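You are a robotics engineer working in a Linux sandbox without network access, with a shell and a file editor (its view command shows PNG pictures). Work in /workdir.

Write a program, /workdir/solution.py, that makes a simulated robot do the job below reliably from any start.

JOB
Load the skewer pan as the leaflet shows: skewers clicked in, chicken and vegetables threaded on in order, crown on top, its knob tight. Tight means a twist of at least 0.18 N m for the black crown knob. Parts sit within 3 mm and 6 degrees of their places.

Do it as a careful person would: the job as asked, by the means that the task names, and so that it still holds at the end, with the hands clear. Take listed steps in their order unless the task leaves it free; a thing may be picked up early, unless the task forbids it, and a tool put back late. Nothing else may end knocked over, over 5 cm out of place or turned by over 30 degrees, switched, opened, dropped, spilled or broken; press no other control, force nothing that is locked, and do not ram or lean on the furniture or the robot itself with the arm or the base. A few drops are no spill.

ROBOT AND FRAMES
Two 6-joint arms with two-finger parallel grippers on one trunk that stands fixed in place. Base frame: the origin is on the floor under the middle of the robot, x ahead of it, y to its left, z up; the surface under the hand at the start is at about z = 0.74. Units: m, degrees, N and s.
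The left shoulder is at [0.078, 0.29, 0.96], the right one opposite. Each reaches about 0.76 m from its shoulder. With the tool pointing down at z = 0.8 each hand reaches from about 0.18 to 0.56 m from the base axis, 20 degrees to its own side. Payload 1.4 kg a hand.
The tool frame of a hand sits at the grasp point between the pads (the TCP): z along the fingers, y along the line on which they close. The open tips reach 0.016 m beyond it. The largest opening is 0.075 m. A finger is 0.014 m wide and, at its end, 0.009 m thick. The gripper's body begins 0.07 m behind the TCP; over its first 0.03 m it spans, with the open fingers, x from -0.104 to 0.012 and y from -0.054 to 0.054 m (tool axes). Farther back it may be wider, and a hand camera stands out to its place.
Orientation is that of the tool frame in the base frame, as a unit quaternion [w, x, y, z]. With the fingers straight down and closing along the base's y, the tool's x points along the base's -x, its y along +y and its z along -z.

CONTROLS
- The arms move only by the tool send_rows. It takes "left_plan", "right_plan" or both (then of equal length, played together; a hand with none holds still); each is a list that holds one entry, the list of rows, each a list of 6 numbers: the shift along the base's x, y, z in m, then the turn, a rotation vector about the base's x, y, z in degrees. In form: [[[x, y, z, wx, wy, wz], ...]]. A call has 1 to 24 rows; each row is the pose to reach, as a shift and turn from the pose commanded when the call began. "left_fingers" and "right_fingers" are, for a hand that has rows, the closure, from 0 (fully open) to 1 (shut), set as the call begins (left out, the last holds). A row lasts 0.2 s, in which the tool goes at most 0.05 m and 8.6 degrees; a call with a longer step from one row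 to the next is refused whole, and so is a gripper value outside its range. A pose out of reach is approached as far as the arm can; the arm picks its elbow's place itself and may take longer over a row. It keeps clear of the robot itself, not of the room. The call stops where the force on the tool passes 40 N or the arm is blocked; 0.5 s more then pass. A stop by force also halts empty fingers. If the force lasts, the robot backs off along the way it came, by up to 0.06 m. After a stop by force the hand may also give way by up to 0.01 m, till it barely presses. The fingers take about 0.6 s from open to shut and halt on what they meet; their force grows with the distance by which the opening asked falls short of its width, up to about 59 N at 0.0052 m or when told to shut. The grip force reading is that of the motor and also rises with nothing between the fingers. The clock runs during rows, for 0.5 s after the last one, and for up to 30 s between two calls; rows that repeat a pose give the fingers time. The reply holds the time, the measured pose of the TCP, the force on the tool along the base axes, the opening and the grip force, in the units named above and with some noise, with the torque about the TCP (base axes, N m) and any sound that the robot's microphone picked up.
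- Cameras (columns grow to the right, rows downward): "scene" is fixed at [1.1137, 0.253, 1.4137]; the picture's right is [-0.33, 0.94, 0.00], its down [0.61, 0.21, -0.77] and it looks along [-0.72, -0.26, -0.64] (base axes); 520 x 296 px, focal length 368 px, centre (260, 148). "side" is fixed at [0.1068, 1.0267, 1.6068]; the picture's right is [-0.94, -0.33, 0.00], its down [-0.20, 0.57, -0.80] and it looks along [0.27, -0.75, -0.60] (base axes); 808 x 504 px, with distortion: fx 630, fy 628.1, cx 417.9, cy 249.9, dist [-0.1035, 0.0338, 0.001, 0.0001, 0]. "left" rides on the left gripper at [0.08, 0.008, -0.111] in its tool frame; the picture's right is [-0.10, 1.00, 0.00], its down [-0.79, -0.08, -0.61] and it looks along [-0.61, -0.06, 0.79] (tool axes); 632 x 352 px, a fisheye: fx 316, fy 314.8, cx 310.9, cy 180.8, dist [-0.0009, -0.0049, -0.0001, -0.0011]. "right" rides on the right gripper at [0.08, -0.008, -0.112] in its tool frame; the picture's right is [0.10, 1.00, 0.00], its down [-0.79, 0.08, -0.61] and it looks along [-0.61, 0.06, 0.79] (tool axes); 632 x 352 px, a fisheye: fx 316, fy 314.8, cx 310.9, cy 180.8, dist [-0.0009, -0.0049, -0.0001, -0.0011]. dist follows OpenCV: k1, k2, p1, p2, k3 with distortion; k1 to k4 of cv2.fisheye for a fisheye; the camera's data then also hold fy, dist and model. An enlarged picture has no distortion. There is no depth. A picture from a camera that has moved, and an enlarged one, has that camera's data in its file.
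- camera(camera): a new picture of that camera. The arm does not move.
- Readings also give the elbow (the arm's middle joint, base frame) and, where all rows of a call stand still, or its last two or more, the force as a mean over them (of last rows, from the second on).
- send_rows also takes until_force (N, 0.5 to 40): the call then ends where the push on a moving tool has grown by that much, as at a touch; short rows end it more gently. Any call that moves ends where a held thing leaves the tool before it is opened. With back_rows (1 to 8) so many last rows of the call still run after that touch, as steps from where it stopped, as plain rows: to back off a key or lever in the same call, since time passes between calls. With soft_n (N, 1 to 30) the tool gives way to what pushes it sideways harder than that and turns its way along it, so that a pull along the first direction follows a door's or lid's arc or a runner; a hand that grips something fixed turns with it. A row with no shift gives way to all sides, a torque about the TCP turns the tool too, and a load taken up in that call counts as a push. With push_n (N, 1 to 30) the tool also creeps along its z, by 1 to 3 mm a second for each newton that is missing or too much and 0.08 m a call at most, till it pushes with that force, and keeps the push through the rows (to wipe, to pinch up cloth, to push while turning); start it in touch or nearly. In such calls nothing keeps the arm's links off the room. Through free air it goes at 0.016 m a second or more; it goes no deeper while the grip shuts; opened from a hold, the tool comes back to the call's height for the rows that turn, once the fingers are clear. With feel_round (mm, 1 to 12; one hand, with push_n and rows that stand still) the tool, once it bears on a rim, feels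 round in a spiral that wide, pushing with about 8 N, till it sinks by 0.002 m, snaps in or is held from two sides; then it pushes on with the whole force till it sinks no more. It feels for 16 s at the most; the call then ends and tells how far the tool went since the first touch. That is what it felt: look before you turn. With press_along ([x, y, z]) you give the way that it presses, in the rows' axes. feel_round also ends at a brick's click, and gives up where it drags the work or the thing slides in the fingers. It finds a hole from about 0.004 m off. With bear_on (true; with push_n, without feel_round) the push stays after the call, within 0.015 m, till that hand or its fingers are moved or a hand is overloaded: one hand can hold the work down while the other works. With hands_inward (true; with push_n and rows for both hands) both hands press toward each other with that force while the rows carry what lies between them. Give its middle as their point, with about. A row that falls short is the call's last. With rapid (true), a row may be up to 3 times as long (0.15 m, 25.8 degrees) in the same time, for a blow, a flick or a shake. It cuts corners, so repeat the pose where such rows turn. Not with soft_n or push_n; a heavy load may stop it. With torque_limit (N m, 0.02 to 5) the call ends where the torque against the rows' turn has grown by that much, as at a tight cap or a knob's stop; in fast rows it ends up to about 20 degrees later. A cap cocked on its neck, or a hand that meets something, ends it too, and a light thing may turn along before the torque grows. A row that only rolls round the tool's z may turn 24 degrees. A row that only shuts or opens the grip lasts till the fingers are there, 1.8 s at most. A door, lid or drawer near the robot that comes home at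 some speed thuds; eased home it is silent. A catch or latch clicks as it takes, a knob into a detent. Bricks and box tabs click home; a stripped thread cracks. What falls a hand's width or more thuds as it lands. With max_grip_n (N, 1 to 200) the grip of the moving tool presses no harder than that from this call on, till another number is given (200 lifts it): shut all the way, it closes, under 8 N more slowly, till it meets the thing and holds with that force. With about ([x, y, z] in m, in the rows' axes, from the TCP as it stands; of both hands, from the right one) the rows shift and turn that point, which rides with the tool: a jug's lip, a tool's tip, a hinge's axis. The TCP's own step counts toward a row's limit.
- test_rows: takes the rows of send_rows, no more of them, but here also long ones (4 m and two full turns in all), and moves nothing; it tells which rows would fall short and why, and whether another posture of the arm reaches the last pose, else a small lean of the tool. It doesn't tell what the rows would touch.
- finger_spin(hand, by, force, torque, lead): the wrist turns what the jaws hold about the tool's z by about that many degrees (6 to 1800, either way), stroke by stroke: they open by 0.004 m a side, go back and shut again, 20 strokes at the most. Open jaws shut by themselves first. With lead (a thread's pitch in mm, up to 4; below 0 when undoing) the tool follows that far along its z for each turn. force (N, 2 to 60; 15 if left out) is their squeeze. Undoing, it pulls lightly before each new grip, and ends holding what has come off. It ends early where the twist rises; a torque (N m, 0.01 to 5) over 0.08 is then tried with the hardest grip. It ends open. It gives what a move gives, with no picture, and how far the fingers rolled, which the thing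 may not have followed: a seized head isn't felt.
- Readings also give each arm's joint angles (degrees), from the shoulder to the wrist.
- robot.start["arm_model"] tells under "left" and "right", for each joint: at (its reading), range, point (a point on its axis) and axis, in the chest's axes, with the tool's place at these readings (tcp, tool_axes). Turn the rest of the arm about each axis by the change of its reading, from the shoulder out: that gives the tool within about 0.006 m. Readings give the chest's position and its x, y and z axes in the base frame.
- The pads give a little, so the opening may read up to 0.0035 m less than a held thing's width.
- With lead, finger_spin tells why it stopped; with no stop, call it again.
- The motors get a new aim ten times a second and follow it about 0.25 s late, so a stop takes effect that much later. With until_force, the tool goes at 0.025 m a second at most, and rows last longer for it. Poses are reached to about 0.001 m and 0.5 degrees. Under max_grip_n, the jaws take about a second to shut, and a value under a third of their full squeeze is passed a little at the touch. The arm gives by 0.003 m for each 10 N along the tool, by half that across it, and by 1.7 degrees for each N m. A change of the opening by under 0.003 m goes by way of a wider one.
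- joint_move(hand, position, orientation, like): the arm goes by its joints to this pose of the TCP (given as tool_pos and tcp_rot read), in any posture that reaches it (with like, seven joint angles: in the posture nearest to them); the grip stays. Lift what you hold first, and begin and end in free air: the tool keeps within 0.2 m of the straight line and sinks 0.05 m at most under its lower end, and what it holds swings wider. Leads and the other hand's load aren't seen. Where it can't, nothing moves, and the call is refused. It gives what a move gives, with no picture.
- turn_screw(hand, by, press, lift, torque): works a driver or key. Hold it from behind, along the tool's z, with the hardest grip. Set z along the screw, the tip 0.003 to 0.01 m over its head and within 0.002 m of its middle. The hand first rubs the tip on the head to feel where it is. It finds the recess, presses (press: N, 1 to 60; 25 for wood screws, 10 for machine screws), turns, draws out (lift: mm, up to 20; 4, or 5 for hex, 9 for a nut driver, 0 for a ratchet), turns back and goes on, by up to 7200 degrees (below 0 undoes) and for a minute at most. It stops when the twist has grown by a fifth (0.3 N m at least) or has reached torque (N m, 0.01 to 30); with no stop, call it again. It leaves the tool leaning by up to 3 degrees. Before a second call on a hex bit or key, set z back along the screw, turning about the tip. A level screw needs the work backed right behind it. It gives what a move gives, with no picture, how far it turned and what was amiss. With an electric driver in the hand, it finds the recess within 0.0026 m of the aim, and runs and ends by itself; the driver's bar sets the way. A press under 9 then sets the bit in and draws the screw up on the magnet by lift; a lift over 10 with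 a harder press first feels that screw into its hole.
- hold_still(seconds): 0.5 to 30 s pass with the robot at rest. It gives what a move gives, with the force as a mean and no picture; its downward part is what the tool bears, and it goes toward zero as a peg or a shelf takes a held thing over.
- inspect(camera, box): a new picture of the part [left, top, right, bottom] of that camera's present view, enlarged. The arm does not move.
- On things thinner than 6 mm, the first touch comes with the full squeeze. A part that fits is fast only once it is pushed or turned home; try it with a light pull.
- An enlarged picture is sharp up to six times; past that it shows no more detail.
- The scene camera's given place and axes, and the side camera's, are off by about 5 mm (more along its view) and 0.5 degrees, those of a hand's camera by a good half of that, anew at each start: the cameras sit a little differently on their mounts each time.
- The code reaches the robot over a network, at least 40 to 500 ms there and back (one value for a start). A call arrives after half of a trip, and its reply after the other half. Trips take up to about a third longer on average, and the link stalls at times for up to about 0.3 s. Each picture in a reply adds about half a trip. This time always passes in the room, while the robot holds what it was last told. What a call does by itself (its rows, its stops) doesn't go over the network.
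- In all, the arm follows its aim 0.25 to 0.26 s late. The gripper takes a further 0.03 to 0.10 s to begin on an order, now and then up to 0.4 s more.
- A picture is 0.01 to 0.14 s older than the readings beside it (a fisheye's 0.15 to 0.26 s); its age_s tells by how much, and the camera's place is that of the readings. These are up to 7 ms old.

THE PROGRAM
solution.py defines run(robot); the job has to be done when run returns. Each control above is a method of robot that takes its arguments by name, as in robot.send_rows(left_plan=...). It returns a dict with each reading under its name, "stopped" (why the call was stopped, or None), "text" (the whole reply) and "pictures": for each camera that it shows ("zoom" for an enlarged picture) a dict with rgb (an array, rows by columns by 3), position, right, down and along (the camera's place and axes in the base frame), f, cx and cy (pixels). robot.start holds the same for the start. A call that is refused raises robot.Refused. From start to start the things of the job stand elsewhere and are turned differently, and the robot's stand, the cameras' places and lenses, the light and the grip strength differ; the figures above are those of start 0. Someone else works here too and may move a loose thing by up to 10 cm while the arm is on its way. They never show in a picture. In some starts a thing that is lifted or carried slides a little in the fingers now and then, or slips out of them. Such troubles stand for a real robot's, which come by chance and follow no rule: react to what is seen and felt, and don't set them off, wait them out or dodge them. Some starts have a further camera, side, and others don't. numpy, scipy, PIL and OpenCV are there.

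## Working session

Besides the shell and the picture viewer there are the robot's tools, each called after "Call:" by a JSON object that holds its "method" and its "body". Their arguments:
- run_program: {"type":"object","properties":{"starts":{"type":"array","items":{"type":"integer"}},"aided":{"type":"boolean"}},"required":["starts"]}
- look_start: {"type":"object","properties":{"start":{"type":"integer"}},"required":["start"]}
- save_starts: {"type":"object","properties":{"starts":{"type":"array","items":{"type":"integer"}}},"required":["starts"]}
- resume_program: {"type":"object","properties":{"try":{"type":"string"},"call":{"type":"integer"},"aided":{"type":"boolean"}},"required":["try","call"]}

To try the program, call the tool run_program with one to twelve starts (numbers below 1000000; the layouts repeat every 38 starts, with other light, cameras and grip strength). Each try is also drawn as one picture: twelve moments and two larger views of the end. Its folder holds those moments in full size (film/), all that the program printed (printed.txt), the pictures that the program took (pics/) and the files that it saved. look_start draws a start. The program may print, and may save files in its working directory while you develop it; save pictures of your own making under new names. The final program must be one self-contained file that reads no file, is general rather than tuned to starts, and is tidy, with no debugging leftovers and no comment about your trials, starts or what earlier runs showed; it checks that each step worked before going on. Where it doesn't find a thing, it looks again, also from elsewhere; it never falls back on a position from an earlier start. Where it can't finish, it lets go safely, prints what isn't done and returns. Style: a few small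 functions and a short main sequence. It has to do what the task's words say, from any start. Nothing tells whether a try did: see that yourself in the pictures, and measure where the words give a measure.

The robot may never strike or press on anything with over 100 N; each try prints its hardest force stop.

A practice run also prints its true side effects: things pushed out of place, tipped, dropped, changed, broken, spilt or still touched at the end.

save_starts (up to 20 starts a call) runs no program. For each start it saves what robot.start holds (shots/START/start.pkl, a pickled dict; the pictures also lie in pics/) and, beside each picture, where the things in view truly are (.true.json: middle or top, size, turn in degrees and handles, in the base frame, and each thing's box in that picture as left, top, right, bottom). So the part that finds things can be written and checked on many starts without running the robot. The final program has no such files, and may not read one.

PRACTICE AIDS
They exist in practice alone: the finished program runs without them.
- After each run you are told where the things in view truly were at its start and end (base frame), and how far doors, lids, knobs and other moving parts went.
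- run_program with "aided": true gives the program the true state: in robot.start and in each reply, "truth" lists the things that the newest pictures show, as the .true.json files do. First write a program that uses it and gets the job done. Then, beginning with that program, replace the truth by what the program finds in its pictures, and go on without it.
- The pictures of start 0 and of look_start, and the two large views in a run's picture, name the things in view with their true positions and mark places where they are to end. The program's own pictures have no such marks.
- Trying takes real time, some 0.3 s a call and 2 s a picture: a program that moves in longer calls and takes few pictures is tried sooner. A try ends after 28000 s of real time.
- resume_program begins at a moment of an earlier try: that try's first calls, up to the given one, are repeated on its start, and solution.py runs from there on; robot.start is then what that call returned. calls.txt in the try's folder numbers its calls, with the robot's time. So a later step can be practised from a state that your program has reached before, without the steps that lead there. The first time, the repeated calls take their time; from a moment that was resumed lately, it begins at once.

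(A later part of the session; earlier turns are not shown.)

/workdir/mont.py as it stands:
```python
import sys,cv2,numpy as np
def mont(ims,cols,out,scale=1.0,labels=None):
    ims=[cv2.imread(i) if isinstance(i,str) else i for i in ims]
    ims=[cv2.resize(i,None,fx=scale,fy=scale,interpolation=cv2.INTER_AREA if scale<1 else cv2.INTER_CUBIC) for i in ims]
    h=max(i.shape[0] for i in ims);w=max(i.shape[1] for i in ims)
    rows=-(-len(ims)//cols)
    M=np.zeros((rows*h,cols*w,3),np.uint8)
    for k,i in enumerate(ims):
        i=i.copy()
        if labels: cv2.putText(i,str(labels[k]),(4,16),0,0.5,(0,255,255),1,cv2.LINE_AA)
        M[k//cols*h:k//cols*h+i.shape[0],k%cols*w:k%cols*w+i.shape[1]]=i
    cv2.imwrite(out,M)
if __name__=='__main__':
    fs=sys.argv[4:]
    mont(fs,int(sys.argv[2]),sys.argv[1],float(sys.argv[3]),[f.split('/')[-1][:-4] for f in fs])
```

```bash
cd /workdir; cat src/h_move.py src/dbg.py
```

```text
# ---------------------------------------------------------------- handling

HANDOVER = np.array([0.33, 0.02, TABLE])
SQUEEZE = {"skewer": 200, "knob": 30}
# Where a part that does not go on is tried next: along and across the hand's heading, in units of its tolerance.
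ASIDES = [(0, 0, 0), (1, 0, 0), (-1, 0, 0), (0, 1, 0), (0, -1, 0), (2, 0, 0), (-2, 0, 0)]


def raised(arm, pos, rot, height):
    """Joint angles high above a pose, clear of the robot and leaning more if the reach requires it."""
    out = (pos - arm.base) * FLAT
    pos = at_height(arm.base + unit(out) * max(length(out), 0.25), max(height, pos[2]))
    for more in range(0, 70, 4):
        lean = turn(np.cross(unit(out), UP) * np.radians(more))
        q = arm.solve(pos - unit(out) * 0.0004 * more, lean @ rot, arm.middle, margin=3.0, bend=33)
        if q is not None:
            return q
    raise Trouble("the %s arm does not reach over %s" % (arm.side, np.round(pos, 2)))


def travel(arm, pos, rot):
    """Go to a pose over the top of everything on the table."""
    height = 1.0 if arm.held and arm.held.kind == "skewer" else 0.97
    end = arm.solve(pos, rot, arm.middle, margin=0.0)
    if end is None:
        raise Trouble("the %s arm does not reach %s" % (arm.side, np.round(pos, 2)))
    arm.swing(raised(arm, *arm.pose(), height), raised(arm, pos, rot, height), end)


def park(arm):
    outward = np.sign(arm.base[1]) * (50 if arm.side == "left" else 20)
    pos = arm.base + 0.28 * towards(outward) + UP
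    if length(arm.pose()[0] - pos) > 0.03:
        travel(arm, pos, attitude(outward, 0))


def carry(job, arm, pos, rot):
    """Bring the held part to a pose, low over the table for as far as that way is clear."""
    (start, axes), path, radius = arm.pose(), [arm.links()], max(radius for _, radius in arm.held.columns())
    foot = start + axes @ arm.held.middle() - UP * arm.held.extent(axes)
    way, swing, lift = (pos - start) * FLAT, turn_of(rot @ axes.T), UP * (TABLE + 0.055 - foot[2])
    columns = job.columns() + [0, 0, 0, 0.02]
    count = int(max(length(way) / 0.035, np.degrees(length(swing)) / 6.5)) + 1
    for share in np.arange(1, count + 1) / count if abs(lift[2]) < 0.03 and arm.held.kind != "skewer" else []:
        pose = start + way * share + lift, turn(swing * share) @ axes
        room = room_at(foot + way * share, columns[columns[:, 2] > TABLE + 0.043]) - radius
        if min(room, clearance(*pose, arm.gap, columns)) < 0.01 or (q := arm.solve(*pose, path[-1])) is None:
            break
        path.append(q)
    if len(path) > 1:
        arm.follow(eased(path))
    if len(path) > count:
        arm.go(pos, rot)
    else:
        travel(arm, pos, rot)


def grasp(job, arm, part, rot):
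    """Look at a part, bring the fingers round it and close them; a way that fails is kept in mind."""
    def miss(shift, tilt, least=0.35):
        """See the part anew, unless the beam hides it; how far the hand is from where it should take it."""
        view = arm.look(part.pos + UP * 0.018, 0.07 if part.kind == "crown" else 0.045 + shift)
        hidden = lean_of(rot) < 0 and not view.shows(part.pos + UP * 0.018)
        if not hidden and not (measure(view, part, shift, tilt) and part.support > least):
            raise Trouble("the %s is not where it was" % part.kind)
        if part.kind in FOOD and shift > 0.005 and -1 < lean_of(rot) < 32 and not looks_like(view, part, arm.grey):
            raise Trouble("the %s is something else" % part.kind)
        trace_arm(arm, "grasp", grasp_point(part, rot), rot)
        return arm.pose()[0] - grasp_point(part, rot)

    park(job.left if arm is job.right else job.right)
    arm.opening = opening_for(part, rot)
    job.botched.append((part.pos, rot))
    travel(arm, *approach(arm, part, rot)[0])
    miss(0.007, 6 if part.kind in FOOD else 2, 0.45)
    arm.go(*approach(arm, part, rot)[1])
    for _ in range(3):
        arm.lower(grasp_point(part, rot) + way_out(rot) * 0.01, rot)
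        left = miss(0.003, 2)
        if length(left - way_out(rot) * left[2]) < 0.0025:
            break
    for deeper in 0.001, 0.005:
        arm.go(grasp_point(part, rot) - way_out(rot) * deeper, rot, step=0.005, free=False)
        if (left := miss(0.002, 2))[2] < 0.003:
            break
    if length(left) > 0.009:
        raise Trouble("the fingers do not get round the %s" % part.kind)
    arm.grip(0, max_grip_n=SQUEEZE.get(part.kind, 45))
    if not grips(arm, part):
        arm.grip(opening_for(part))
        raise Trouble("the fingers have missed the %s" % part.kind)
    pos, axes = arm.pose()
    aside = (grasp_point(part, axes) - pos) @ axes * [0, 1, 0]
    arm.held = Part(part.kind, (part.pos - pos) @ axes - aside, axes.T @ part.rot)
    arm.held.support = 0.7


def take(job, arm, part, rot):
    """Grasp a part, lift it and make sure that it has come along."""
    grasp(job, arm, part, rot)
    job.parts.remove(part)
    arm.go(arm.pose()[0] + (UP if part.kind == "skewer" else way_out(rot)) * 0.035, rot, step=0.012)
    trace_arm(arm, "lifted")
    if not grips(arm, part):
        raise Trouble("the %s has not come along" % part.kind)
    job.botched.pop()


def grips(arm, part):
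    """Whether the opening is that of fingers which hold the part."""
    return max(2 * part.size()[0] - 0.009, 0.002) < arm.gap < 2 * part.size()[0] + 0.006


def holding(arm, pos, rot):
    """The pose of the tool that gives the held part this position with the tool turned so."""
    return pos - rot @ arm.held.pos, rot


def upright(job, arm, rot):
    """The nearest attitude in which the held part stands upright, the crown with its eyelets over the skewers."""
    axis = rot @ arm.held.rot[:, 2]
    rot = turn(unit(np.cross(axis, UP)) * np.arccos(min(axis[2], 1))) @ rot
    twist = bearing(job.pan()[1][:, 0]) - bearing(rot @ arm.held.rot[:, 0])
    return spin((twist + 60) % 120 - 60) @ rot if arm.held.kind == "crown" else rot


def offset(arm, seat):
    pos, rot = arm.pose()
    return pos + rot @ arm.held.pos - seat


def check(job, arm, close=True):
    """See the held part and the pan in one picture; tells whether the pan was seen."""
    view = arm.look(offset(arm, -UP * 0.005), 0.07 if arm.held.kind == "crown" else 0.05) if close else arm.look()
    measure_held(arm, view)
    return sight_pan(job, arm, view, 0.0003 if close else 0.002)


def line_up(job, spot, rot, tolerance):
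    """Bring the held part to hover just over spot(); returns the attitude in which it is upright there."""
    arm = job.right
    for height in [0.014] + [0.008] * 5:
        if length(turn_of(upright(job, arm, rot) @ rot.T)) > np.radians(15):
            raise Trouble("the %s has turned in the fingers" % arm.held.kind)
        rot = upright(job, arm, rot)
        arm.lower(*holding(arm, spot() + UP * height, rot))
        if not check(job, arm) and not check(job, arm, close=False):
            raise Trouble("the pan is not where it was")
        trace_hold(arm, spot())
        if height < 0.01 and length(offset(arm, spot()) * FLAT) < tolerance:
            break
    return rot


def slip_on(job, seat, rot, entry, depth, tolerance, home=lambda rot: True):
    """Line the held part up over seat() and lower it; it meets its counterpart at entry, and is in after depth.

    home(rot) then makes it fast and tells whether that worked. Returns the attitude of the tool.
    """
    arm = job.right
    carry(job, arm, *holding(arm, seat() + UP * (entry + 0.034), rot))
    if not check(job, arm, close=False):
        raise Trouble("the pan is not where it was")
    for aside in tolerance * np.array(ASIDES) @ spin(bearing(rot[:, 0])).T:
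        rot = line_up(job, lambda: seat() + aside + UP * entry, rot, tolerance)
        arm.go(*holding(arm, seat() + aside + UP * (entry - 1.5 * depth - 0.007), rot), step=0.0042, free=False)
        check(job, arm)
        trace_hold(arm, seat() + UP * entry)
        off, tilt = offset(arm, seat()), arm.held.tilt(arm.pose()[1])
        if off[2] < entry - depth and length(off * FLAT) < 0.004 and tilt < 10 and home(rot):
            return rot
        arm.go(arm.pose()[0] + UP * (entry + 0.015 - offset(arm, seat())[2]), rot, step=0.008, free=False)
    raise Trouble("the %s does not go on" % arm.held.kind)


def stuck(arm):
    """Whether the held part stays down when it is pulled lightly."""
    pos, rot = arm.pose()
    arm.follow(arm.straight(pos + UP * 0.013, rot, 0.004), free=False)
    trace_arm(arm, "pulled", pos, rot)
    return arm.pose()[0][2] < pos[2] + 0.0045


def press(arm, pos, rot, force):
    arm.follow(arm.straight(pos, rot)[-1:] * 2, push=force, free=False)


def clutch(job, rot, leg):
    """Take hold of the pan or of a skewer in it, at the first pose of a leg."""
    if rot is None:
        raise Trouble("there is no way to take hold in the pan")
    trace_plan("clutch", [rot])
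    park(job.left)
    arm = job.right
    arm.opening, hold = PINCH, leg(rot)[0][0][0] - job.pan()[0]
    travel(arm, job.pan()[0] + hold + UP * 0.08, rot)
    for height, doubt in (0.055, 0.002), (0, 0.0005):
        if not sight_pan(job, arm, arm.look(), doubt):
            raise Trouble("the pan is not where it was")
        arm.lower(job.pan()[0] + hold + UP * height, rot)
        trace_arm(arm, "clutch", job.pan()[0] + hold + UP * height, rot)
    if length(arm.pose()[0] - job.pan()[0] - hold) > 0.008:
        raise Trouble("the fingers are in the way of something")
    arm.grip(0, max_grip_n=200)


def let_go(arm):
    """Ease off and open the fingers where they are."""
    arm.follow([arm.links()], free=False)
    arm.grip(min(arm.gap + 0.022, OPENING))
    arm.held = None


def rise(arm, height):
    """Go straight up, as far towards that height as the arm reaches."""
    pos, rot = arm.pose()
    for z in np.arange(height, pos[2], -0.01):
        if arm.solve(at_height(pos, z), rot, margin=0.0) is not None:
            return arm.go(at_height(pos, z), rot, step=0.025)


def set_down(job, arm, spot, rot):
    """Put the held part down on a spot; if it is tilted, it tips flat as the fingers open."""
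    held = arm.held
    pos = spot + UP * held.extent(rot) - rot @ held.middle()
    carry(job, arm, pos + UP * 0.04, rot)
    arm.lower(pos + way_out(rot) * 0.01, rot)
    arm.go(pos - UP * 0.002, rot, step=0.005, free=False)
    part = Part(held.kind, at_height(offset(arm, ORIGIN), spot[2]), spin(bearing(arm.pose()[1] @ held.rot[:, 0])))
    let_go(arm)
    job.parts.append(part)
    rise(arm, TABLE + 0.08)


def put_aside(job, arm, spots=()):
    """Lay the held part flat on one of these spots, or else on any free one."""
    spots = list(spots) + free_spots(job, arm.held, HANDOVER) + free_spots(job, arm.held, arm.pose()[0] * FLAT)
    for spot, tilt in product(spots, (7, 20, 38)):
        leans = [lean for lean in LEANS if arm.held.tilt(attitude(0, lean)) < tilt]
        _, rot = plan(arm, (spot, putting(job, arm.held, spot, TABLE + 0.08)), leans=leans)
        if rot is not None:
            trace_plan("put " + str(spot * 1000), [rot])
            return set_down(job, arm, spot, rot)
    raise Trouble("there is no room to put the %s down" % arm.held.kind)


def shift_part(job, parts, spots):
    """Carry whichever of the parts either hand takes best to one of spots(part); tells whether that could be done."""
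    for _, rot, arm, part in sorted([(*best_take(job, part), part) for part in parts], key=lambda option: -option[0]):
        if rot is not None and (goals := spots(part)):
            trace_plan("pass " + arm.side, [rot])
            take(job, arm, part, rot)
            put_aside(job, arm, goals)
            return True
    return False


def uncover(job, part):
    """Move away a small neighbour that keeps the hands from a part; tells whether that could be done."""
    near = sorted(job.without(part).loose("knob", *FOOD), key=lambda other: length(other.pos - part.pos))[:4]
    for count, other in enumerate(near if best_take(job, part)[1] is None else [], 1):
        if best_take(job.without(*near[:count]), part)[1] is not None:
            return shift_part(job, [other], lambda _: free_spots(job, other, HANDOVER, np.array([[*part.pos, 0.15]])))
    return False

# ---- dev only
import pickle,os
np.set_printoptions(suppress=True,linewidth=220,precision=1,floatmode='fixed')
_N=[0]
def overlay(view,shape,pos,rot,im=None,col=(0,255,0)):
    sc=2 if view.fisheye is not None else 1
    if im is None:
        im=cv2.resize(view.rgb[:,:,::-1],None,fx=sc,fy=sc,interpolation=cv2.INTER_CUBIC)
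        m=cv2.resize(view.clear,None,fx=sc,fy=sc,interpolation=cv2.INTER_NEAREST)<.5;im[m]=(im[m]*[1,.75,.75]).astype(np.uint8)
    px=view.pixels(shape((view.pos-pos)@rot)[:,0]@rot.T+pos)
    for u,v in np.clip((px+.5)*sc-.5,-99,1999): cv2.circle(im,(int(u*16),int(v*16)),18,col,-1,cv2.LINE_AA,4)
    return im
def trace(tag,view,shape,pos,rot,support):
    _N[0]+=1;im=overlay(view,shape,pos,rot);cv2.putText(im,'%d %s %.2f'%(_N[0],tag,support),(5,25),0,.8,(0,255,255),2)
    cv2.imwrite(OUT+'t%03d_%s.jpg'%(_N[0],tag),im,[cv2.IMWRITE_JPEG_QUALITY,85])
    print('  [%d]'%_N[0],tag,'%.2f'%support,pos*1000,np.degrees(turn_of(rot)))
OUT=''
def show(A,tag='',p=None,R=None):
    r=A.reply;h=A.side;a,b=A.pose()
    print(tag,'t',r['clock'],*(['err',(a-p)*1000] if p is not None else ['p',a*1000]),*([np.degrees(turn_of(b@R.T))] if R is not None else []),'F',r[h+'_wrist_force'],'gap',A.gap,sounds(r))
def sounds(r): return [l for l in r['text'].split('\n') if l.strip() and not l.startswith(('left_','right_','clock','chest','truth','taken','stops so far','left joints','right joints')) and 'cx and cy' not in l and 'picture' not in l and 'pics/' not in l]
def things(r,name): return [t for t in r.get('truth',[]) if name in t['name']]
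def pan_truth(r):
    pan=things(r,'pan')[0];y=np.radians(pan['yaw']);return np.array([*(np.array(pan['centre'][:2])-0.0335*np.array([np.cos(y),np.sin(y)])),0.74]),pan['yaw']
LOG=[]
class Spy:
    n=0
    def __init__(s,robot): s.r=robot;s.start=robot.start;s.Refused=robot.Refused;s.last=robot.start;Spy.me=s
    def __getattr__(s,k):
        f=getattr(s.r,k)
        def g(**kw):
            r=f(**kw);Spy.n+=1
            if r.get('truth'): s.last=r;TRUE.update({(t['name'],round(t['centre'][0],2),round(t['centre'][1],2)):t for t in r['truth']})
            if sounds(r): print('   SOUND',Spy.n,sounds(r))
            return r
        return g
_look=Arm.look
def _look2(s,*a,**k):
    v=_look(s,*a,**k);v.n=Spy.n;LOG.append(dict(n=Spy.n,zoom=bool(a),side=s.side,pos=v.pos,axes=v.axes,tool=s.pose(),gap=s.gap,q=s.links(),state=s.state.copy(),cov=s.cov.copy(),truth=Spy.me.last.get('truth')))
    pickle.dump(LOG,open(OUT+'views.pkl','wb'));return v
Arm.look=_look2
def trace_arm(A,tag,p=None,R=None): show(A,'  '+tag,p,R)
def trace_hold(A,seat):
    p,r=A.pose();print('  hold t',A.reply['clock'],'off',offset(A,seat)*1000,'tilt',(r@A.held.rot[:,2])[:2]*57.3,'in hand',A.held.pos*1000,'F',A.reply[A.side+'_wrist_force'],'gap',A.gap)
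def true_parts(robot):
    """Parts from the start's truth (aided experiments)."""
    T=robot.start['truth'];out=[]
    for t in T:
        c=np.array(t['centre']);k=t['name'].split()[0]
        if k in FOOD: out.append(Part(k,c-UP*.011))
        if 'crown' in t['name']: out.append(Part('crown',at_height(c-.0155*towards(t['yaw']+90),TABLE),spin(t['yaw'])))
    sk=[np.array(t['centre']) for t in T if 'steel' in t['name']]
    a,b=sorted(sk,key=lambda p:-p[1])[:2];out.append(Part('block',at_height(b,TABLE),spin(bearing(a-b)-90)))
    out+=[Part('skewer',at_height(p,TABLE+BLOCK_TOP)) for p in (a,b,2*b-a)]
    return out
def calib(job,A,robot):
    robot.camera(camera='scene');c,yaw=pan_truth(robot.last)
    A.state[15:]=[*c[:2],yaw];A.cov[15:,15:]=np.diag([.01,.01,3])**2
    rad=bearing(c-A.base)
    for h,l,z in ((0,10,1.0),(-45,0,.97),(-15,30,1.0),(45,0,.97),(15,20,1.08)):
        for more in range(0,40,5):
            p,r=viewpoint(A,c+UP*.03,attitude(rad+h,l+more),z);q=A.solve(p,r,A.middle)
            if q is not None and length((p-A.base)*FLAT)>.17: A.swing(q);ok=sight_pan(job, A, A.look());break
    print(ok,A.state[:6],A.state[6:12]*1000,np.degrees(A.state[12:15]),(A.state[15:17]-c[:2])*1000,A.state[17]-yaw)
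def lh(r): return (round(np.degrees(np.arcsin(-r[2,0]))),round(bearing(-r[:,0]))) if r is not None else None
def trace_plan(tag,rots): print('plan',tag,[lh(r) for r in rots])
def trace_peaks(ch,shape,best): print('  peaks',getattr(getattr(shape,'__self__',0),'kind','pan'),[(np.round(ch.points[c][:2],2).tolist(),round(float(best[c]),2)) for c in ch.peaks(best,.15,3)])
def trace_tint(*t): print('  tint',np.array(t)*100)
def trace_parts(job):
    T=list(TRUE.values());out=[]
    for p in job.parts:
        d=[length((np.array(t['centre'])-p.pos)*FLAT) for t in T if p.kind in t['name']]
        out.append('%s %.2f t%d %s'%(p.kind[:4],p.support,p.tilt(),'%d'%(min(d)*1000) if d else np.round(p.pos[:2]*1000)))
    print('PARTS',len(out),out)
    pickle.dump(dict(parts=[(p.kind,p.pos,p.rot,p.support) for p in job.parts],states=(job.left.state,job.right.state)),open(OUT+'survey%d.pkl'%(1+sum(f.startswith('survey') for f in os.listdir(OUT or '.'))),'wb'))
TRUE={}
_print=print
def print(*a):
    with open(OUT+'log.txt','a') as f: _print(*a,file=f)
```

```bash
cd /workdir; cat src/j_steps.py; cat lg.sh ctx.sh tm.py dev.py simplan.py
```

```text
# ---------------------------------------------------------------- the steps of the leaflet

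TIGHT = 0.26


def move_pan(job):
    """Draw the pan by its post, or turn it by its rim, so that the right arm reaches all sockets well.

    Tells whether it has been moved.
    """
    for shift, twist, blockers in pan_moves(job):
        track = pan_track(job, shift, twist) + [0, 0, 0, 0.01]
        if towing(job.without(*blockers), shift, twist)[0] > 0.003 and all(
                shift_part(job, [part], lambda part: free_spots(job, part, part.pos, track)) for part in blockers):
            break
    else:
        return False
    _, rot, leg = towing(job, shift, twist)
    clutch(job, rot, leg)
    arm, middle = job.right, job.pan()[0]
    trace_arm(arm, "wanted %s %.1f" % ((job.pan()[0] + shift) * 1000, arm.state[17] + twist))
    pos = arm.pose()[0]
    for share in 0.34, 0.67, 1:
        goal, axes = swung(middle + share * shift, pos + share * shift, rot, share * twist)
        arm.go(goal, axes, step=0.01, free=False)
    arm.go(goal + (goal - arm.pose()[0]) * FLAT, axes, step=0.01, free=False)
    trace_arm(arm, "drag", goal, axes)
    let_go(arm)
    arm.expect_pan(middle + shift, spin(twist) @ job.pan()[1], 0.01)
    rise(arm, TABLE + 0.2)
    find_pan(job)
    trace_arm(arm, "found %s %.1f" % (job.pan()[0] * 1000, arm.state[17]))
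    return True


def make_room(job):
    """Move away the parts near the pan that could not be taken well once it is loaded."""
    loaded, pos = copy(job), job.pan()[0]
    loaded.stacks = [len(LAYERS)] * 3
    for part in job.loose("knob", *FOOD):
        if length((part.pos - pos) * FLAT) < 0.2 and best_take(loaded, part)[0] < 0.005:
            shift_part(job, [part], lambda part: free_spots(job, part, part.pos, np.array([[*pos, 0.15]])))


def route(job, part, seat, leg):
    """The rating and the attitude of the best way for the right hand to take a part and bring it to the seat."""
    arm, first = job.right, taking(job, job.right, part)

    def both(rot):
        twist = job.right.state[17] - bearing(part.rot[:, 0])
        swerve = bearing(-rot[:, 0]) + twist - bearing(seat - arm.base)
        (poses, room), (more, space) = first(rot), leg(spin(twist - 120 * round(swerve / 120)) @ rot)
        return poses + more, min(room, space)

    stages = [(part.pos, both)] if part.kind == "crown" else [(part.pos, first), (seat, leg)]
    return plan(arm, *stages, leans=(WORKING_LEANS if part.kind in FOOD else LEANS) if part.tilt() < 9 else [])


def handovers(job, part, seat, leg, least):
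    """The free spots from which the right hand could bring the part to the seat with more than the least rating."""
    rated = [(route(job.without(part), Part(part.kind, spot), seat, leg)[0], spot)
             for spot in free_spots(job, part, HANDOVER)]
    return [spot for rating, spot in sorted(rated, key=lambda option: -round(option[0], 3)) if rating > least]


def fetch(job, kind, seat, top, without=None):
    """Get a part of this kind into the right hand; returns the attitude in which to bring it to the seat.

    A part that lies out of reach, tilted or awkwardly is first moved to a better spot.
    """
    arm = job.right
    for attempt in range(8):
        leg = putting(job, Part(kind, seat), seat, top, without)
        if arm.held:
            rot = best_heading(arm, seat, 0, lambda rot: leg(upright(job, arm, rot)))[1]
            if rot is not None:
                trace_plan("deliver", [upright(job, arm, rot)])
                return upright(job, arm, rot)
            if kind == "skewer":
                raise Trouble("the skewer cannot be brought to its socket")
            put_aside(job, arm)
        routes = [(*route(job, part, seat, leg), part) for part in job.loose(kind)]
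        rating, rot, part = max(routes, key=lambda option: option[0], default=(0, None, None))
        awkward = kind != "skewer" and (rot is None or attempt == 0 and rating < 0.6 * plan(arm, (seat, leg))[0])
        if awkward and shift_part(job, job.loose(kind), lambda part: handovers(job, part, seat, leg, 1.4 * rating)):
            continue
        if rot is not None:
            trace_plan(kind + " %.1f" % (rating * 1000), [rot])
            take(job, arm, part, rot)
        elif not any(uncover(job, part) for part in job.loose(kind)):
            break
    raise Trouble("no %s is found within reach" % kind)


def latch(job, index, pos, rot):
    """Press a skewer down, harder and harder, until it snaps in; tells whether it has."""
    for force in 3, 6, 10, 14:
        if not job.clicked(index):
            press(job.right, pos, rot, force)
    return job.clicked(index)


def click_in(job, index):
    """Bring a skewer to its socket, unless one stands in it, and click it in."""
    arm, seat = job.right, lambda: job.socket(index)
    if job.stacks[index] < 0:
        rot = fetch(job, "skewer", seat(), TABLE + 0.175)
        job.attend(index)
        slip_on(job, seat, rot, SPIGOT, 0.006, 0.0013, lambda rot: latch(job, index, *holding(arm, seat(), rot)))
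        job.stacks[index] = 0
    else:
        job.attend(index)
        leg = clutching(job, seat() + UP * (SKEWER - 0.024))
        clutch(job, rot := plan(arm, (seat(), leg))[1], leg)
        latch(job, index, arm.pose()[0], rot)
    let_go(arm)
    rise(arm, TABLE + 0.185)
    if not job.clicked(index):
        raise Trouble("the skewer is not latched")


def thread(job, index):
    """Put the next piece on a skewer and take it down as far as there is room for the hand."""
    arm, seat = job.right, lambda: job.next_seat(index)
    kind, entry = LAYERS[job.stacks[index]][index], SKEWER - COLLAR - PIECE * job.stacks[index]
    rot = fetch(job, kind, seat() + UP * (entry - 0.04), TABLE + 0.195, index)
    job.attend(index)
    rot = slip_on(job, seat, rot, entry, 0.005, 0.0015)
    columns, height = job.columns(index), entry - 0.02
    while height > 0.006 and clearance(*holding(arm, seat() + UP * (height - 0.003), rot), arm.gap + 0.022, columns) > 0.003:
        height -= 0.003
    trace_arm(arm, "drop %.3f" % height)
    arm.go(*holding(arm, seat() + UP * height, rot), step=0.012, free=False)
    let_go(arm)
    seated = piece_seated(job, index)
    rise(arm, TABLE + 0.185)
    if not seated and not any(piece_seated(job, index) for _ in visit(job, seat())):
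        raise Trouble("the %s is not seen in its place" % kind)
    job.stacks[index] += 1


def put_crown(job):
    def settle(rot):
        press(arm, *holding(arm, seat(), rot), 2)
        check(job, arm)
        trace_hold(arm, seat())
        return offset(arm, seat())[2] < 0.003

    arm, seat = job.right, lambda: job.pan()[0] + UP * SHOULDER
    rot = fetch(job, "crown", seat(), TABLE + 0.205)
    slip_on(job, seat, rot, STUD_TOP - SHOULDER, 0.008, 0.0012, settle)
    job.mounted.append("crown")
    let_go(arm)
    rise(arm, TABLE + 0.2)


def arc(arm, axis, pos, rot, first, last):
    """Joint angles that swing a pose about the vertical through a point; None if they are out of reach."""
    path = [arm.middle]
    for angle in np.linspace(first, last, int(abs(last - first) / 7) + 2):
        path.append(arm.solve(*swung(axis, pos, rot, angle), path[-1], margin=2.0, bend=31))
        if path[-1] is None:
            return None
    return path[1:]


def start_knob(job):
    """Set the knob on the stud and turn it until its thread holds against a light pull."""
    def catch(rot):
        pos = holding(arm, seat() + UP * THREAD, rot)[0]
        press(arm, pos, rot, 2)
        trace_hold(arm, seat())
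        path = next(filter(None, (arc(arm, seat(), pos, rot, 0, -angle) for angle in (60, 45, 30))), [arm.links()])
        arm.follow(path, push=2.0, free=False)
        trace_hold(arm, seat())
        return stuck(arm)

    arm, seat = job.right, lambda: job.pan()[0] + UP * (SHOULDER + HUB)
    rot = fetch(job, "knob", seat(), TABLE + 0.21)
    slip_on(job, seat, spin(30) @ rot, STUD_TOP - SHOULDER - HUB, 0.0, 0.0012, catch)
    job.mounted.append("knob")
    let_go(arm)
    rise(arm, TABLE + 0.21)


def knob_height(job, view):
    """How far the knob on the stud is above the crown; None if it is not seen there."""
    seat = job.pan()[0] + UP * (SHOULDER + HUB)
    fits = [locate(view, knob_shape, seat + UP * 0.003, spin(angle), [0.0002, 0.0002, 0.004, 0.1, 0.1, 8])
            for angle in (0, 20, 40)]
    pos, rot, support = max(fits, key=lambda found: found[2])
    trace("knob", view, knob_shape, pos, rot, support)
    return max(pos[2] - seat[2], 0) if support > 0.35 else None


def turn_knob(arm, path):
    """Turn the knob along a path a little at a time and let go; tells whether it has resisted enough."""
    twists = []
    for first in range(1, len(path), 3):
        arm.follow(path[first:first + 3], push=1.0, free=False)
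        axis = arm.pose()[1][:, 2]
        twist = (-axis @ arm.reply[arm.side + "_torque"] - arm.friction[5] * STIFFNESS[5]) / -axis[2]
        twists.append(twist)
        if twist > TIGHT:
            break
    trace_arm(arm, "stroke %s %s" % (np.array(twists) * 100, arm.friction * 100))
    let_go(arm)
    return twist > TIGHT


def tighten(job):
    """Turn the knob down, stroke by stroke, until it sits on the crown and is tight."""
    def stroke(first, last, height):
        seat = job.pan()[0] + UP * (SHOULDER + HUB + height)
        return arc(arm, seat, grasp_point(Part("knob", seat), rot), rot, first, last)

    arm, height, tight = job.right, THREAD, False
    heading = bearing(job.pan()[0] - arm.base)
    for half, lean in product((90, 60, 30), range(0, 55, 5)):
        rot = attitude(heading, lean)
        if stroke(half, -half, 0.03) and stroke(half, -half, 0):
            break
    else:
        raise Trouble("the knob is out of reach")
    trace_plan("tighten %d" % half, [rot])
    arm.opening = 0.05
    travel(arm, *arm.pose(stroke(half, half, 0.03)[0]))
    for _ in range(1500 // half):
        view = arm.look(job.pan()[0] + UP * 0.16, 0.08)
        if not sight_pan(job, arm, view, 0.002):
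            raise Trouble("the pan is not where it was")
        height = height if (seen := knob_height(job, view)) is None else seen
        trace_arm(arm, "knob height %.1f pan %.1f" % (height * 1000, arm.state[17]))
        if tight and height < 0.0015:
            job.mounted.append("tight")
            return rise(arm, TABLE + 0.22)
        arm.go(*arm.pose(stroke(half, half, height)[0]), step=0.012, free=False)
        arm.grip(0, max_grip_n=SQUEEZE["knob"])
        if not grips(arm, Part("knob", ORIGIN)):
            job.mounted = ["crown"] if seen is None else job.mounted
            raise Trouble("the fingers have missed the knob")
        tight = turn_knob(arm, stroke(half, -half, height))
        arm.follow(stroke(bearing(-arm.pose()[1][:, 0] @ spin(heading)), half, height), free=False)
    raise Trouble("the knob does not get tight")


# ---------------------------------------------------------------- main sequence

def steps_left(job):
    """The steps that are still to do, in the leaflet's order: a name, a function and its further arguments.

    Of the three sockets the farthest comes first, so that the hand need not reach past the others.
    """
    order = sorted(range(3), key=lambda index: (job.stacks[index], -length(job.socket(index) - job.right.base)))
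    steps = [("skewer %d" % (index + 1), click_in, index) for index in order if not job.clicked(index) and not job.mounted]
    steps += [("%s on skewer %d" % (kinds[index], index + 1), thread, index) for layer, kinds in enumerate(LAYERS)
              for index in order if job.stacks[index] <= layer]
    return steps + [step for step in (("crown", put_crown), ("knob", start_knob), ("tight", tighten))
                    if step[0] not in job.mounted]


def withdraw(job):
    """Take the hands up, open unless they carry something; a knob that its thread holds is left on the stud."""
    arm = job.right
    if arm.held and arm.held.kind == "knob" and length(offset(arm, job.pan()[0] + UP * STUD_TOP)) < 0.01 and stuck(arm):
        job.mounted.append("knob")
        let_go(arm)
    for arm in job.left, job.right:
        if not (arm.held and grips(arm, arm.held)) and arm.opening == 0:
            let_go(arm)
        rise(arm, TABLE + 0.22)


def take_stock(job):
    withdraw(job)
    survey(job)
    if not job.right.held and not job.mounted:
        for _ in range(3):
            if not move_pan(job):
                break
        make_room(job)


def clear_hands(job):
    for action in withdraw, lambda job: [put_aside(job, arm) for arm in (job.left, job.right) if arm.held], lambda job: [park(arm) for arm in (job.left, job.right)]:
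        try:
            action(job)
        except (Trouble, job.right.robot.Refused) as trouble:
            print("While clearing the hands:", trouble)


def run(robot):
    robot = Spy(robot)
    job, setbacks = Job(robot), Counter()
    while steps_left(job) and setbacks[len(steps_left(job))] < 5:
        try:
            take_stock(job)
            while steps_left(job):
                name, step, *arguments = steps_left(job)[0]
                print("STEP", name, job.right.reply["clock"])
                step(job, *arguments)
                job.current = None
        except (Trouble, robot.Refused) as trouble:
            print("TROUBLE Looking again, as", trouble)
            setbacks[len(steps_left(job))] += 1
            job.surveys += 1
    clear_hands(job)
    print("Not done: " + ", ".join(step[0] for step in steps_left(job)) if steps_left(job) else "The pan is loaded.")
#!/bin/bash
# lg.sh run pattern
for d in /workdir/runs/$1_start*; do echo "== $(basename $d)"; grep -E "${2:-TROUB|SOUND|Not done|loaded|While}" $d/log.txt | cut -c1-${3:-170}; done
#!/bin/bash
# ctx.sh run_start nth-trouble before [width]: log lines before the nth trouble, without search noise
f=/workdir/runs/$1/log.txt
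n=$(grep -n "TROUB" $f | sed -n ${2}p | cut -d: -f1)
head -n $n $f | grep -vE "peaks|tint|REACH|out of reach" | tail -n ${3:-20} | cut -c1-${4:-160}
# tm.py run_start cols size n1 n2 ... : montage of numbered overlays, each cut to a square of that size
import sys,glob,cv2
from mont import mont
run,cols,size=sys.argv[1],int(sys.argv[2]),int(sys.argv[3]);ims=[]
for a in sys.argv[4:]:
    r,n=(a.split(':') if ':' in a else (run,a))
    im=cv2.imread(glob.glob('/workdir/runs/%s/t%03d_*.jpg'%(r,int(n)))[0]);h,w=im.shape[:2]
    ims.append(cv2.resize(im[:,(w-h)//2:(w+h)//2],(size,size),interpolation=cv2.INTER_AREA))
mont(ims,cols,'/workdir/pics/m.png')
import pickle,json,glob,sys,os,types
for f in sorted(glob.glob('/workdir/src/[a-z]_*.py'))+['/workdir/src/dbg.py']: exec(compile(open(f).read(),f,'exec'))
from mont import mont
OUT='/workdir/pics/'
np.set_printoptions(suppress=True,linewidth=200,precision=2,floatmode='fixed')
def truth(i):
    T={}
    for f in glob.glob(f'/workdir/shots/{i}/pics/*.true.json'):
        for t in json.load(open(f))['things']: T[(t['name'],tuple(t['centre']))]=t
    return list(T.values())
def start(i): return pickle.load(open(f'/workdir/shots/{i}/start.pkl','rb'))
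def load(f):
    f=f.replace('.png','').replace('.json','')
    d=json.load(open(f+'.json'));d={k:np.array(v) if isinstance(v,list) else v for k,v in d.items()}
    d['rgb']=cv2.imread(f+'.png')[:,:,::-1].copy();return d
_M=pickle.load(open('/workdir/runs/012_start30/cal.pkl','rb'))[4:6]
def mkarm(side,i=0):
    st=start(i);st['arm_model'],st['chest position']=_M
    return Arm(types.SimpleNamespace(start=st),side)
def views(run):
    """Logged views of a run as View objects (needs the calls' pictures in order)."""
    log=pickle.load(open(f'/workdir/runs/{run}/views.pkl','rb'))
    files=[f for f in sorted(glob.glob(f'/workdir/runs/{run}/pics/*.png'),key=lambda f:int(os.path.basename(f).split('_')[0])) if not os.path.basename(f).startswith('000') and 'scene' not in f and 'side' not in f]
    cs=[int(l.split()[0]) for l in open(f'/workdir/runs/{run}/calls.txt') if l.split()[-1] in ('camera','inspect')]
    files=[files[np.searchsorted(cs,l['n'],'right')-1] for l in log] if len(files)!=len(log) else files
    out=[]
    for l,f in zip(log,files):
        v=View(load(f),l['pos'],l['axes']);v.log=l;v.file=f;pos,rot=l['tool']
        body = np.array([[x, y, z] for x in (-0.06, 0.014) for y in (-0.055, 0.055) for z in (-0.064, -0.1)])
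        for corners in finger(1, l['gap']), finger(-1, l['gap']), body: v.hide(corners @ rot.T + pos)
        out.append(v)
    return out
def ortho(v,c,half,n=400):
    g=np.mgrid[half:-half:n*1j,half:-half:n*1j].transpose(1,2,0)
    return sample(v.rgb,v.pixels(c+np.concatenate([g,0*g[...,:1]],-1)))
def mkjob(i):
    st=start(i);st['arm_model'],st['chest position']=_M;T=truth(i)
    sk=sorted([t for t in T if 'steel' in t['name']],key=lambda t:-t['centre'][1])
    st['truth']=[t for t in T if 'steel' not in t['name']]+sk
    robot=types.SimpleNamespace(start=st);job=Job(robot);job.parts=true_parts(robot)
    c,yaw=pan_truth({'truth':[t for t in T if t['name']=='skewer pan']})
    for A in job.left,job.right: A.state[15:]=[*c[:2],yaw]
    return job
print=_print
def runjob(run,n=1):
    d=pickle.load(open(f'/workdir/runs/{run}/survey{n}.pkl','rb'));i=int(run.split('start')[1])%38
    st=start(i);st['arm_model'],st['chest position']=_M;job=Job(types.SimpleNamespace(start=st))
    job.parts=[Part(*p[:3]) for p in d['parts']];job.left.state,job.right.state=d['states']
    job.places=[job.pan()[0][:2]]+[p.pos[:2] for p in job.parts];return job
def drawjob(job,extra=[]):
    im=np.full((400,640,3),90,np.uint8);px=lambda p:(int(320-p[1]*500),int(440-p[0]*500))
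    for b in job.loose('board'): [cv2.circle(im,px(p),1,(255,255,255),-1) for p in board_shape(0)[:,0]@b.rot.T+b.pos]
    for c in job.columns(): cv2.circle(im,px(c),int(c[3]*500),(0,255,255),1)
    for c in extra: cv2.circle(im,px(c),int(c[3]*500) if len(c)>3 else 4,(255,0,255),1)
    return im
_trace=trace
def trace(*a): pass
def trace_tint(*a): pass
def trace_peaks(*a): pass
# offline: run the step planning with teleporting hands
from dev import *
import dev,time,sys
G=vars(dev);out=[]
def take(job,arm,part,rot):
    job.parts.remove(part);pos=grasp_point(part,rot);arm.held=Part(part.kind,(part.pos-pos)@rot,rot.T@part.rot);arm.at=(pos,rot)
    arm.pose=lambda q=None:arm.at
    out.append('%s%s%d'%('' if arm.side=='right' else 'L',part.kind[:3],round(lean_of(rot))))
def set_down(job,arm,spot,rot):
    job.parts.append(Part(arm.held.kind,spot,spin(bearing(rot@arm.held.rot[:,0]))));arm.held=None;out.append('>%d'%round(lean_of(rot)))
G.update(take=take,set_down=set_down,trace_plan=lambda *a:None)
def sim(job):
    arm=job.right;done=[ORIGIN,0]
    for _ in range(3):
        for shift,twist,blockers in pan_moves(job):
            track=pan_track(job,shift,twist)+[0,0,0,.01]
            if towing(job.without(*blockers), shift, twist)[0] > 0.003 and all(shift_part(job,[p],lambda part: free_spots(job, part, part.pos, track)) for p in blockers): break
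        else: break
        arm.state[15:]+=[*shift[:2],twist];out.append('(s%d t%d)'%(length(shift)*1000,twist))
    shift,twist=done
    out.append('pan%.2f rem%d|'%(length((job.pan()[0]-arm.base)*FLAT),remoteness(job,ORIGIN,0)*1000));make_room(job);out.append('|')
    while steps_left(job):
        name,step,*a=steps_left(job)[0]
        if step is click_in: rot=fetch(job,'skewer',job.socket(a[0]),TABLE+.175);job.stacks[a[0]]=0;job.sounds[a[0]]=['snap']
        elif step is thread:
            i=a[0];entry=SKEWER-COLLAR-PIECE*job.stacks[i]
            rot=fetch(job,LAYERS[job.stacks[i]][i],job.next_seat(i)+UP*(entry-.04),TABLE+.195,i);job.stacks[i]+=1
        elif step is put_crown: rot=fetch(job,'crown',job.pan()[0]+UP*SHOULDER,TABLE+.205);job.mounted.append('crown')
        elif step is start_knob: rot=fetch(job,'knob',job.pan()[0]+UP*(SHOULDER+HUB),TABLE+.21);job.mounted+=['knob','tight']
        arm.held=None;out.append(',')
if __name__=='__main__':
  for run in sys.argv[1:]:
    out.clear();t=time.time()
    try: sim(runjob(run))
    except Trouble as e: out.append(str(e))
    print(run,'%ds'%(time.time()-t),''.join(o if o[0] in '>,' else ' '+o for o in out),flush=True)
```

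```bash
cd /workdir; ./lg.sh 044 "TROUB|Not done|loaded|While" 140; echo; grep -E "PARTS|peaks knob|knob" runs/044_start149/log.txt | cut -c1-200 | head -70
```

```text
== 044_start118
The pan is loaded.
== 044_start131
The pan is loaded.
== 044_start134
TROUBLE Looking again, as the left arm was stopped: stopped in row 4 (left hand): the held thing left the tool; the commanded pose is now th
TROUBLE Looking again, as the fingers have missed the chicken
TROUBLE Looking again, as no carrot is found within reach
TROUBLE Looking again, as no carrot is found within reach
TROUBLE Looking again, as no carrot is found within reach
TROUBLE Looking again, as no carrot is found within reach
TROUBLE Looking again, as no carrot is found within reach
Not done: carrot on skewer 3, squash on skewer 1, crown, knob, tight
== 044_start135
TROUBLE Looking again, as the squash is not where it was
TROUBLE Looking again, as the left arm was stopped: stopped in row 4 (left hand): the force on the tool passed its limit at 40 N (the readin
TROUBLE Looking again, as the squash is not where it was
TROUBLE Looking again, as the left arm was stopped: stopped in row 5 (left hand): the force on the tool passed its limit at 40 N (the readin
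TROUBLE Looking again, as the left arm was stopped: stopped in row 3 (left hand): the force on the tool passed its limit at 40 N (the readin
While clearing the hands: the left arm was stopped: stopped in row 5 (left hand): the force on the tool passed its limit at 40 N (the readin
Not done: squash on skewer 1, carrot on skewer 3, crown, knob, tight
== 044_start138
TROUBLE Looking again, as the courgette is not where it was
TROUBLE Looking again, as the chicken is not where it was
TROUBLE Looking again, as no chicken is found within reach
TROUBLE Looking again, as the chicken is not where it was
TROUBLE Looking again, as the chicken is not where it was
TROUBLE Looking again, as the chicken is not where it was
Not done: chicken on skewer 2, squash on skewer 1, carrot on skewer 3, crown, knob, tight
== 044_start139
TROUBLE Looking again, as no courgette is found within reach
TROUBLE Looking again, as no courgette is found within reach
TROUBLE Looking again, as no courgette is found within reach
TROUBLE Looking again, as no courgette is found within reach
TROUBLE Looking again, as no courgette is found within reach
Not done: courgette on skewer 2, squash on skewer 3, carrot on skewer 1, chicken on skewer 2, carrot on skewer 3, squash on skewer 1, crown,
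== 044_start140
TROUBLE Looking again, as the pan is not found
TROUBLE Looking again, as no knob is found within reach
The pan is loaded.
== 044_start146
TROUBLE Looking again, as the pan is not found
TROUBLE Looking again, as the right arm was stopped: stopped in row 7 (right hand): the force on the tool passed its limit at 40 N (the read
TROUBLE Looking again, as the crown is not where it was
The pan is loaded.
== 044_start148
The pan is loaded.
== 044_start149
TROUBLE Looking again, as the knob is not where it was
TROUBLE Looking again, as no knob is found within reach
TROUBLE Looking again, as no knob is found within reach
TROUBLE Looking again, as the knob is not where it was
TROUBLE Looking again, as no knob is found within reach
Not done: knob, tight
== 044_start150
TROUBLE Looking again, as the fingers have missed the knob
The pan is loaded.
== 044_start151
The pan is loaded.

  peaks knob [([0.39, -0.18], 0.52), ([0.32, -0.54], 0.3), ([0.7, -0.06], 0.22)]
  [9] knob 0.76 [ 388.6 -182.0  739.1] [-0.2  0.2  7.1]
PARTS 19 ['knob 0.76 t0 [ 389.0 -182.0]', 'bloc 0.77 t0 [309.0 -96.0]', 'squa 0.74 t12 3', 'cour 0.85 t0 6', 'carr 0.77 t3 5', 'skew 0.89 t0 1', 'skew 0.85 t0 1', 'skew 0.87 t0 46', 'crow 0.70 t0 18',
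  [79] knob 0.93 [ 391.4 -181.8  739.0] [0.4 0.3 4.5]
  [80] knob 0.92 [ 389.9 -179.5  739.9] [0.4 0.4 4.6]
  [81] knob 0.95 [ 390.1 -179.7  740.3] [0.5 0.5 4.7]
  [82] knob 0.89 [ 389.7 -179.0  740.7] [0.4 0.5 4.7]
STEP knob 1483.1
plan knob 9.3 [(35, 30)]
  [513] knob 0.21 [521.8  98.2 728.6] [-0.0 -0.1 15.2]
TROUBLE Looking again, as the knob is not where it was
  peaks knob [([0.7, -0.03], 0.31), ([0.7, -0.07], 0.25), ([0.31, -0.53], 0.24)]
  peaks knob [([0.19, -0.02], 0.37), ([0.71, -0.04], 0.36), ([0.19, -0.07], 0.31)]
  [523] knob 0.27 [188.6 -21.7 740.5] [ 0.1 -0.2 30.1]
  [524] knob 0.27 [713.7 -44.5 740.4] [ 0.0  0.1 16.2]
  peaks knob [([0.18, -0.13], 0.34), ([0.17, -0.17], 0.31), ([0.36, -0.05], 0.3)]
  peaks knob [([0.47, -0.52], 0.3), ([0.47, -0.49], 0.29), ([0.31, -0.54], 0.27)]
  peaks knob [([0.7, -0.05], 0.53), ([0.7, -0.08], 0.45), ([0.5, 0.08], 0.43)]
  [525] knob 0.28 [696.9 -47.3 739.6] [-0.0 -0.1 43.2]
  [526] knob 0.42 [701.8 -79.4 741.7] [ 0.0  0.0 -0.0]
  peaks knob [([0.27, 0.48], 0.5), ([0.77, 0.16], 0.34), ([0.34, 0.54], 0.32)]
  [529] knob 0.22 [272.5 476.6 740.7] [-0.2  0.1 43.6]
  peaks knob [([0.5, 0.09], 0.57), ([0.2, 0.11], 0.37), ([0.67, 0.1], 0.32)]
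  [532] knob 0.32 [503.2  83.7 740.1] [ 0.1 -0.1 16.4]
  [533] knob 0.10 [195.6 114.9 741.9] [ 0.0 -0.2  0.9]
  peaks knob [([0.19, 0.25], 0.34), ([0.17, 0.25], 0.3), ([0.2, 0.44], 0.27)]
  peaks knob [([0.26, 0.48], 0.49), ([0.55, 0.55], 0.48), ([0.55, 0.48], 0.43)]
  [536] knob 0.28 [257.7 484.0 740.0] [-0.1 -0.0 13.2]
  [537] knob 0.22 [545.3 550.0 739.2] [-0.0 -0.1 15.6]
  peaks knob [([0.5, 0.09], 0.46), ([0.19, 0.03], 0.45), ([0.19, 0.1], 0.38)]
  [538] knob 0.36 [497.9  86.5 740.8] [ 0.2 -0.2 29.8]
  [539] knob 0.28 [189.1  30.5 743.2] [-0.0 -0.2 29.5]
  peaks knob [([0.32, -0.54], 0.29), ([0.69, -0.07], 0.27), ([0.74, -0.21], 0.2)]
  peaks knob [([0.71, -0.08], 0.33), ([0.19, -0.11], 0.3), ([0.36, -0.05], 0.28)]
  peaks knob [([0.17, -0.2], 0.3), ([0.36, -0.06], 0.29), ([0.34, -0.11], 0.24)]
  peaks knob [([0.47, -0.49], 0.35), ([0.47, -0.53], 0.32), ([0.31, -0.55], 0.26)]
  [540] knob 0.19 [ 468.9 -496.4  740.6] [ 0.2  0.0 13.8]
  peaks knob [([0.7, -0.04], 0.38), ([0.2, -0.03], 0.36), ([0.7, -0.08], 0.36)]
  [541] knob 0.31 [701.7 -40.8 738.6] [ 0.0  0.1 45.7]
  [542] knob 0.25 [190.8 -24.5 744.5] [-0.1 -0.3 30.4]
  peaks knob [([0.27, 0.47], 0.53), ([0.66, 0.1], 0.33), ([0.78, 0.17], 0.33)]
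  [543] knob 0.16 [269.0 472.2 741.6] [-0.1 -0.0 13.4]
  peaks knob [([0.2, 0.03], 0.39), ([0.51, 0.08], 0.36), ([0.2, 0.09], 0.36)]
  [544] knob 0.12 [192.6  32.6 740.8] [-0.3 -0.1 43.8]
  [545] knob 0.30 [504.9  85.2 738.6] [-0.0 -0.3 43.9]
  peaks knob [([0.18, 0.21], 0.33), ([0.36, -0.05], 0.27), ([0.43, 0.05], 0.26)]
  peaks knob [([0.27, 0.48], 0.46), ([0.55, 0.48], 0.38), ([0.26, 0.55], 0.36)]
  [546] knob 0.34 [263.4 483.4 740.2] [-0.0 -0.1  0.1]
  [547] knob 0.30 [546.9 480.3 740.1] [ 0.1 -0.0 29.0]
  peaks knob [([0.7, -0.05], 0.52), ([0.69, -0.09], 0.51), ([0.19, 0.0], 0.46)]
  [548] knob 0.40 [696.3 -55.2 738.9] [-0.1  0.0 47.2]
  [549] knob 0.26 [694.4 -91.8 740.8] [ 0.0  0.1 14.3]
PARTS 2 ['bloc 0.96 t0 [308.0 -97.0]', 'boar 0.82 t0 [372.0 212.0]']
STEP knob 1646.2
TROUBLE Looking again, as no knob is found within reach
  peaks knob [([0.48, -0.49], 0.31), ([0.32, -0.54], 0.29), ([0.52, -0.49], 0.28)]
  peaks knob [([0.19, -0.03], 0.36), ([0.71, -0.04], 0.35), ([0.7, -0.08], 0.33)]
  [559] knob 0.27 [190.1 -33.8 740.4] [-0.1  0.0 29.4]
  [560] knob 0.34 [706.4 -38.5 739.3] [ 0.0  0.0 30.2]
  peaks knob [([0.36, -0.06], 0.35), ([0.35, -0.08], 0.29), ([0.35, -0.11], 0.26)]
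  peaks knob [([0.31, -0.55], 0.26), ([0.51, -0.58], 0.25), ([0.5, -0.58], 0.24)]
  peaks knob [([0.7, -0.04], 0.38), ([0.8, -0.13], 0.38), ([0.2, -0.02], 0.37)]
  [561] knob 0.37 [693.0 -39.3 738.6] [ 0.0 -0.1 48.3]
  [562] knob 0.15 [ 793.3 -127.1  738.5] [ 0.1 -0.1 44.9]
  peaks knob [([0.28, 0.47], 0.49), ([0.34, 0.52], 0.33), ([0.49, 0.47], 0.32)]
  [563] knob 0.33 [272.6 473.9 743.0] [-0.1 -0.2 -0.3]
  peaks knob [([0.71, -0.06], 0.48), ([0.7, -0.1], 0.45), ([0.2, 0.03], 0.44)]
  [564] knob 0.24 [708.0 -65.2 740.7] [ 0.1 -0.1 45.8]
  [565] knob 0.34 [707.2 -97.2 743.6] [-0.1  0.1 -0.7]
  peaks knob [([0.19, 0.17], 0.37), ([0.5, 0.09], 0.37), ([0.2, 0.21], 0.36)]
```

```bash
cd /workdir; sed -n '/\[79\] knob/,+25p' runs/044_start149/log.txt | cut -c1-180 | head -30; python tm.py 044_start149 4 380 9 82 513 526 532 538 545 548
```

```text
  [79] knob 0.93 [ 391.4 -181.8  739.0] [0.4 0.3 4.5]
  grasp t 200.4 err [ 1.1 14.4 58.4] [ 0.1 -0.1  0.1] F [-0.6, 1.2, 4.4] gap 0.0558 []
  [80] knob 0.92 [ 389.9 -179.5  739.9] [0.4 0.4 4.6]
  grasp t 205.0 err [ 1.1 -3.5  9.8] [-0.1  0.2 -0.2] F [1.9, -0.7, 3.8] gap 0.0558 []
  [81] knob 0.95 [ 390.1 -179.7  740.3] [0.5 0.5 4.7]
  grasp t 208.0 err [-0.8  0.2 10.0] [ 0.1 -0.3 -0.1] F [0.6, -0.1, 5.1] gap 0.0558 []
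  [82] knob 0.89 [ 389.7 -179.0  740.7] [0.4 0.5 4.7]
  grasp t 210.2 err [-1.6 -1.2 -2.6] [-0.4  0.2  0.2] F [-0.2, -0.5, 2.7] gap 0.0558 []
  lifted t 214.3 p [ 385.2 -182.4  797.0] F [-2.0, -0.5, -4.8] gap 0.0308 []
plan put [530.0  90.0 740.0] [(40, 30)]
plan clutch [(20, 30)]
  [83] pan 0.71 [524.7 -85.3 741.6] [  0.3  -0.1 -87.2]
  clutch t 242.7 err [ 1.7 -1.2 -1.3] [ 0.1  0.5 -0.2] F [14.7, 4.9, 2.7] gap 0.0279 []
  [84] pan 0.66 [523.9 -88.4 740.0] [ -0.1  -0.0 -87.2]
  clutch t 245.8 err [-1.9 -0.9  0.1] [-0.1 -0.0 -0.2] F [-0.9, -0.9, 3.1] gap 0.0279 []
  wanted [473.9 -82.3 740.0] 272.8 t 247.0 p [518.8 -88.1 865.7] F [2.6, 0.1, 6.7] gap 0.0115 []
  drag t 254.3 err [2.1 1.7 0.7] [ 1.9 -3.7 -2.6] F [15.7, 0.6, -3.0] gap 0.0115 []
  peaks pan [([0.48, -0.08], 0.59), ([0.44, -0.05], 0.27), ([0.42, -0.03], 0.21)]
  [85] spot 0.71 [477.5 -81.5 739.3] [  0.3   0.1 -93.8]
  [86] pan 0.69 [477.1 -81.7 739.6] [  0.1   0.1 -94.2]
  [87] pan 0.65 [477.0 -83.4 740.2] [ -0.1  -0.0 -94.1]
  [88] pan 0.54 [477.3 -81.4 741.1] [  0.2   0.1 -94.1]
  [89] pan 0.67 [475.3 -82.8 739.2] [ -0.1  -0.1 -93.7]
  [90] pan 0.67 [476.3 -83.2 740.0] [ -0.0  -0.1 -93.9]
  votes [2.9 0.5 0.4] t 282.0 p [ 340.6 -142.2  999.8] F [7.4, 2.5, 4.5] gap 0.0332 []
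  found [476.0 -82.9 740.0] -93.9 t 282.0 p [ 340.6 -142.2  999.8] F [7.4, 2.5, 4.5] gap 0.0332 []
```

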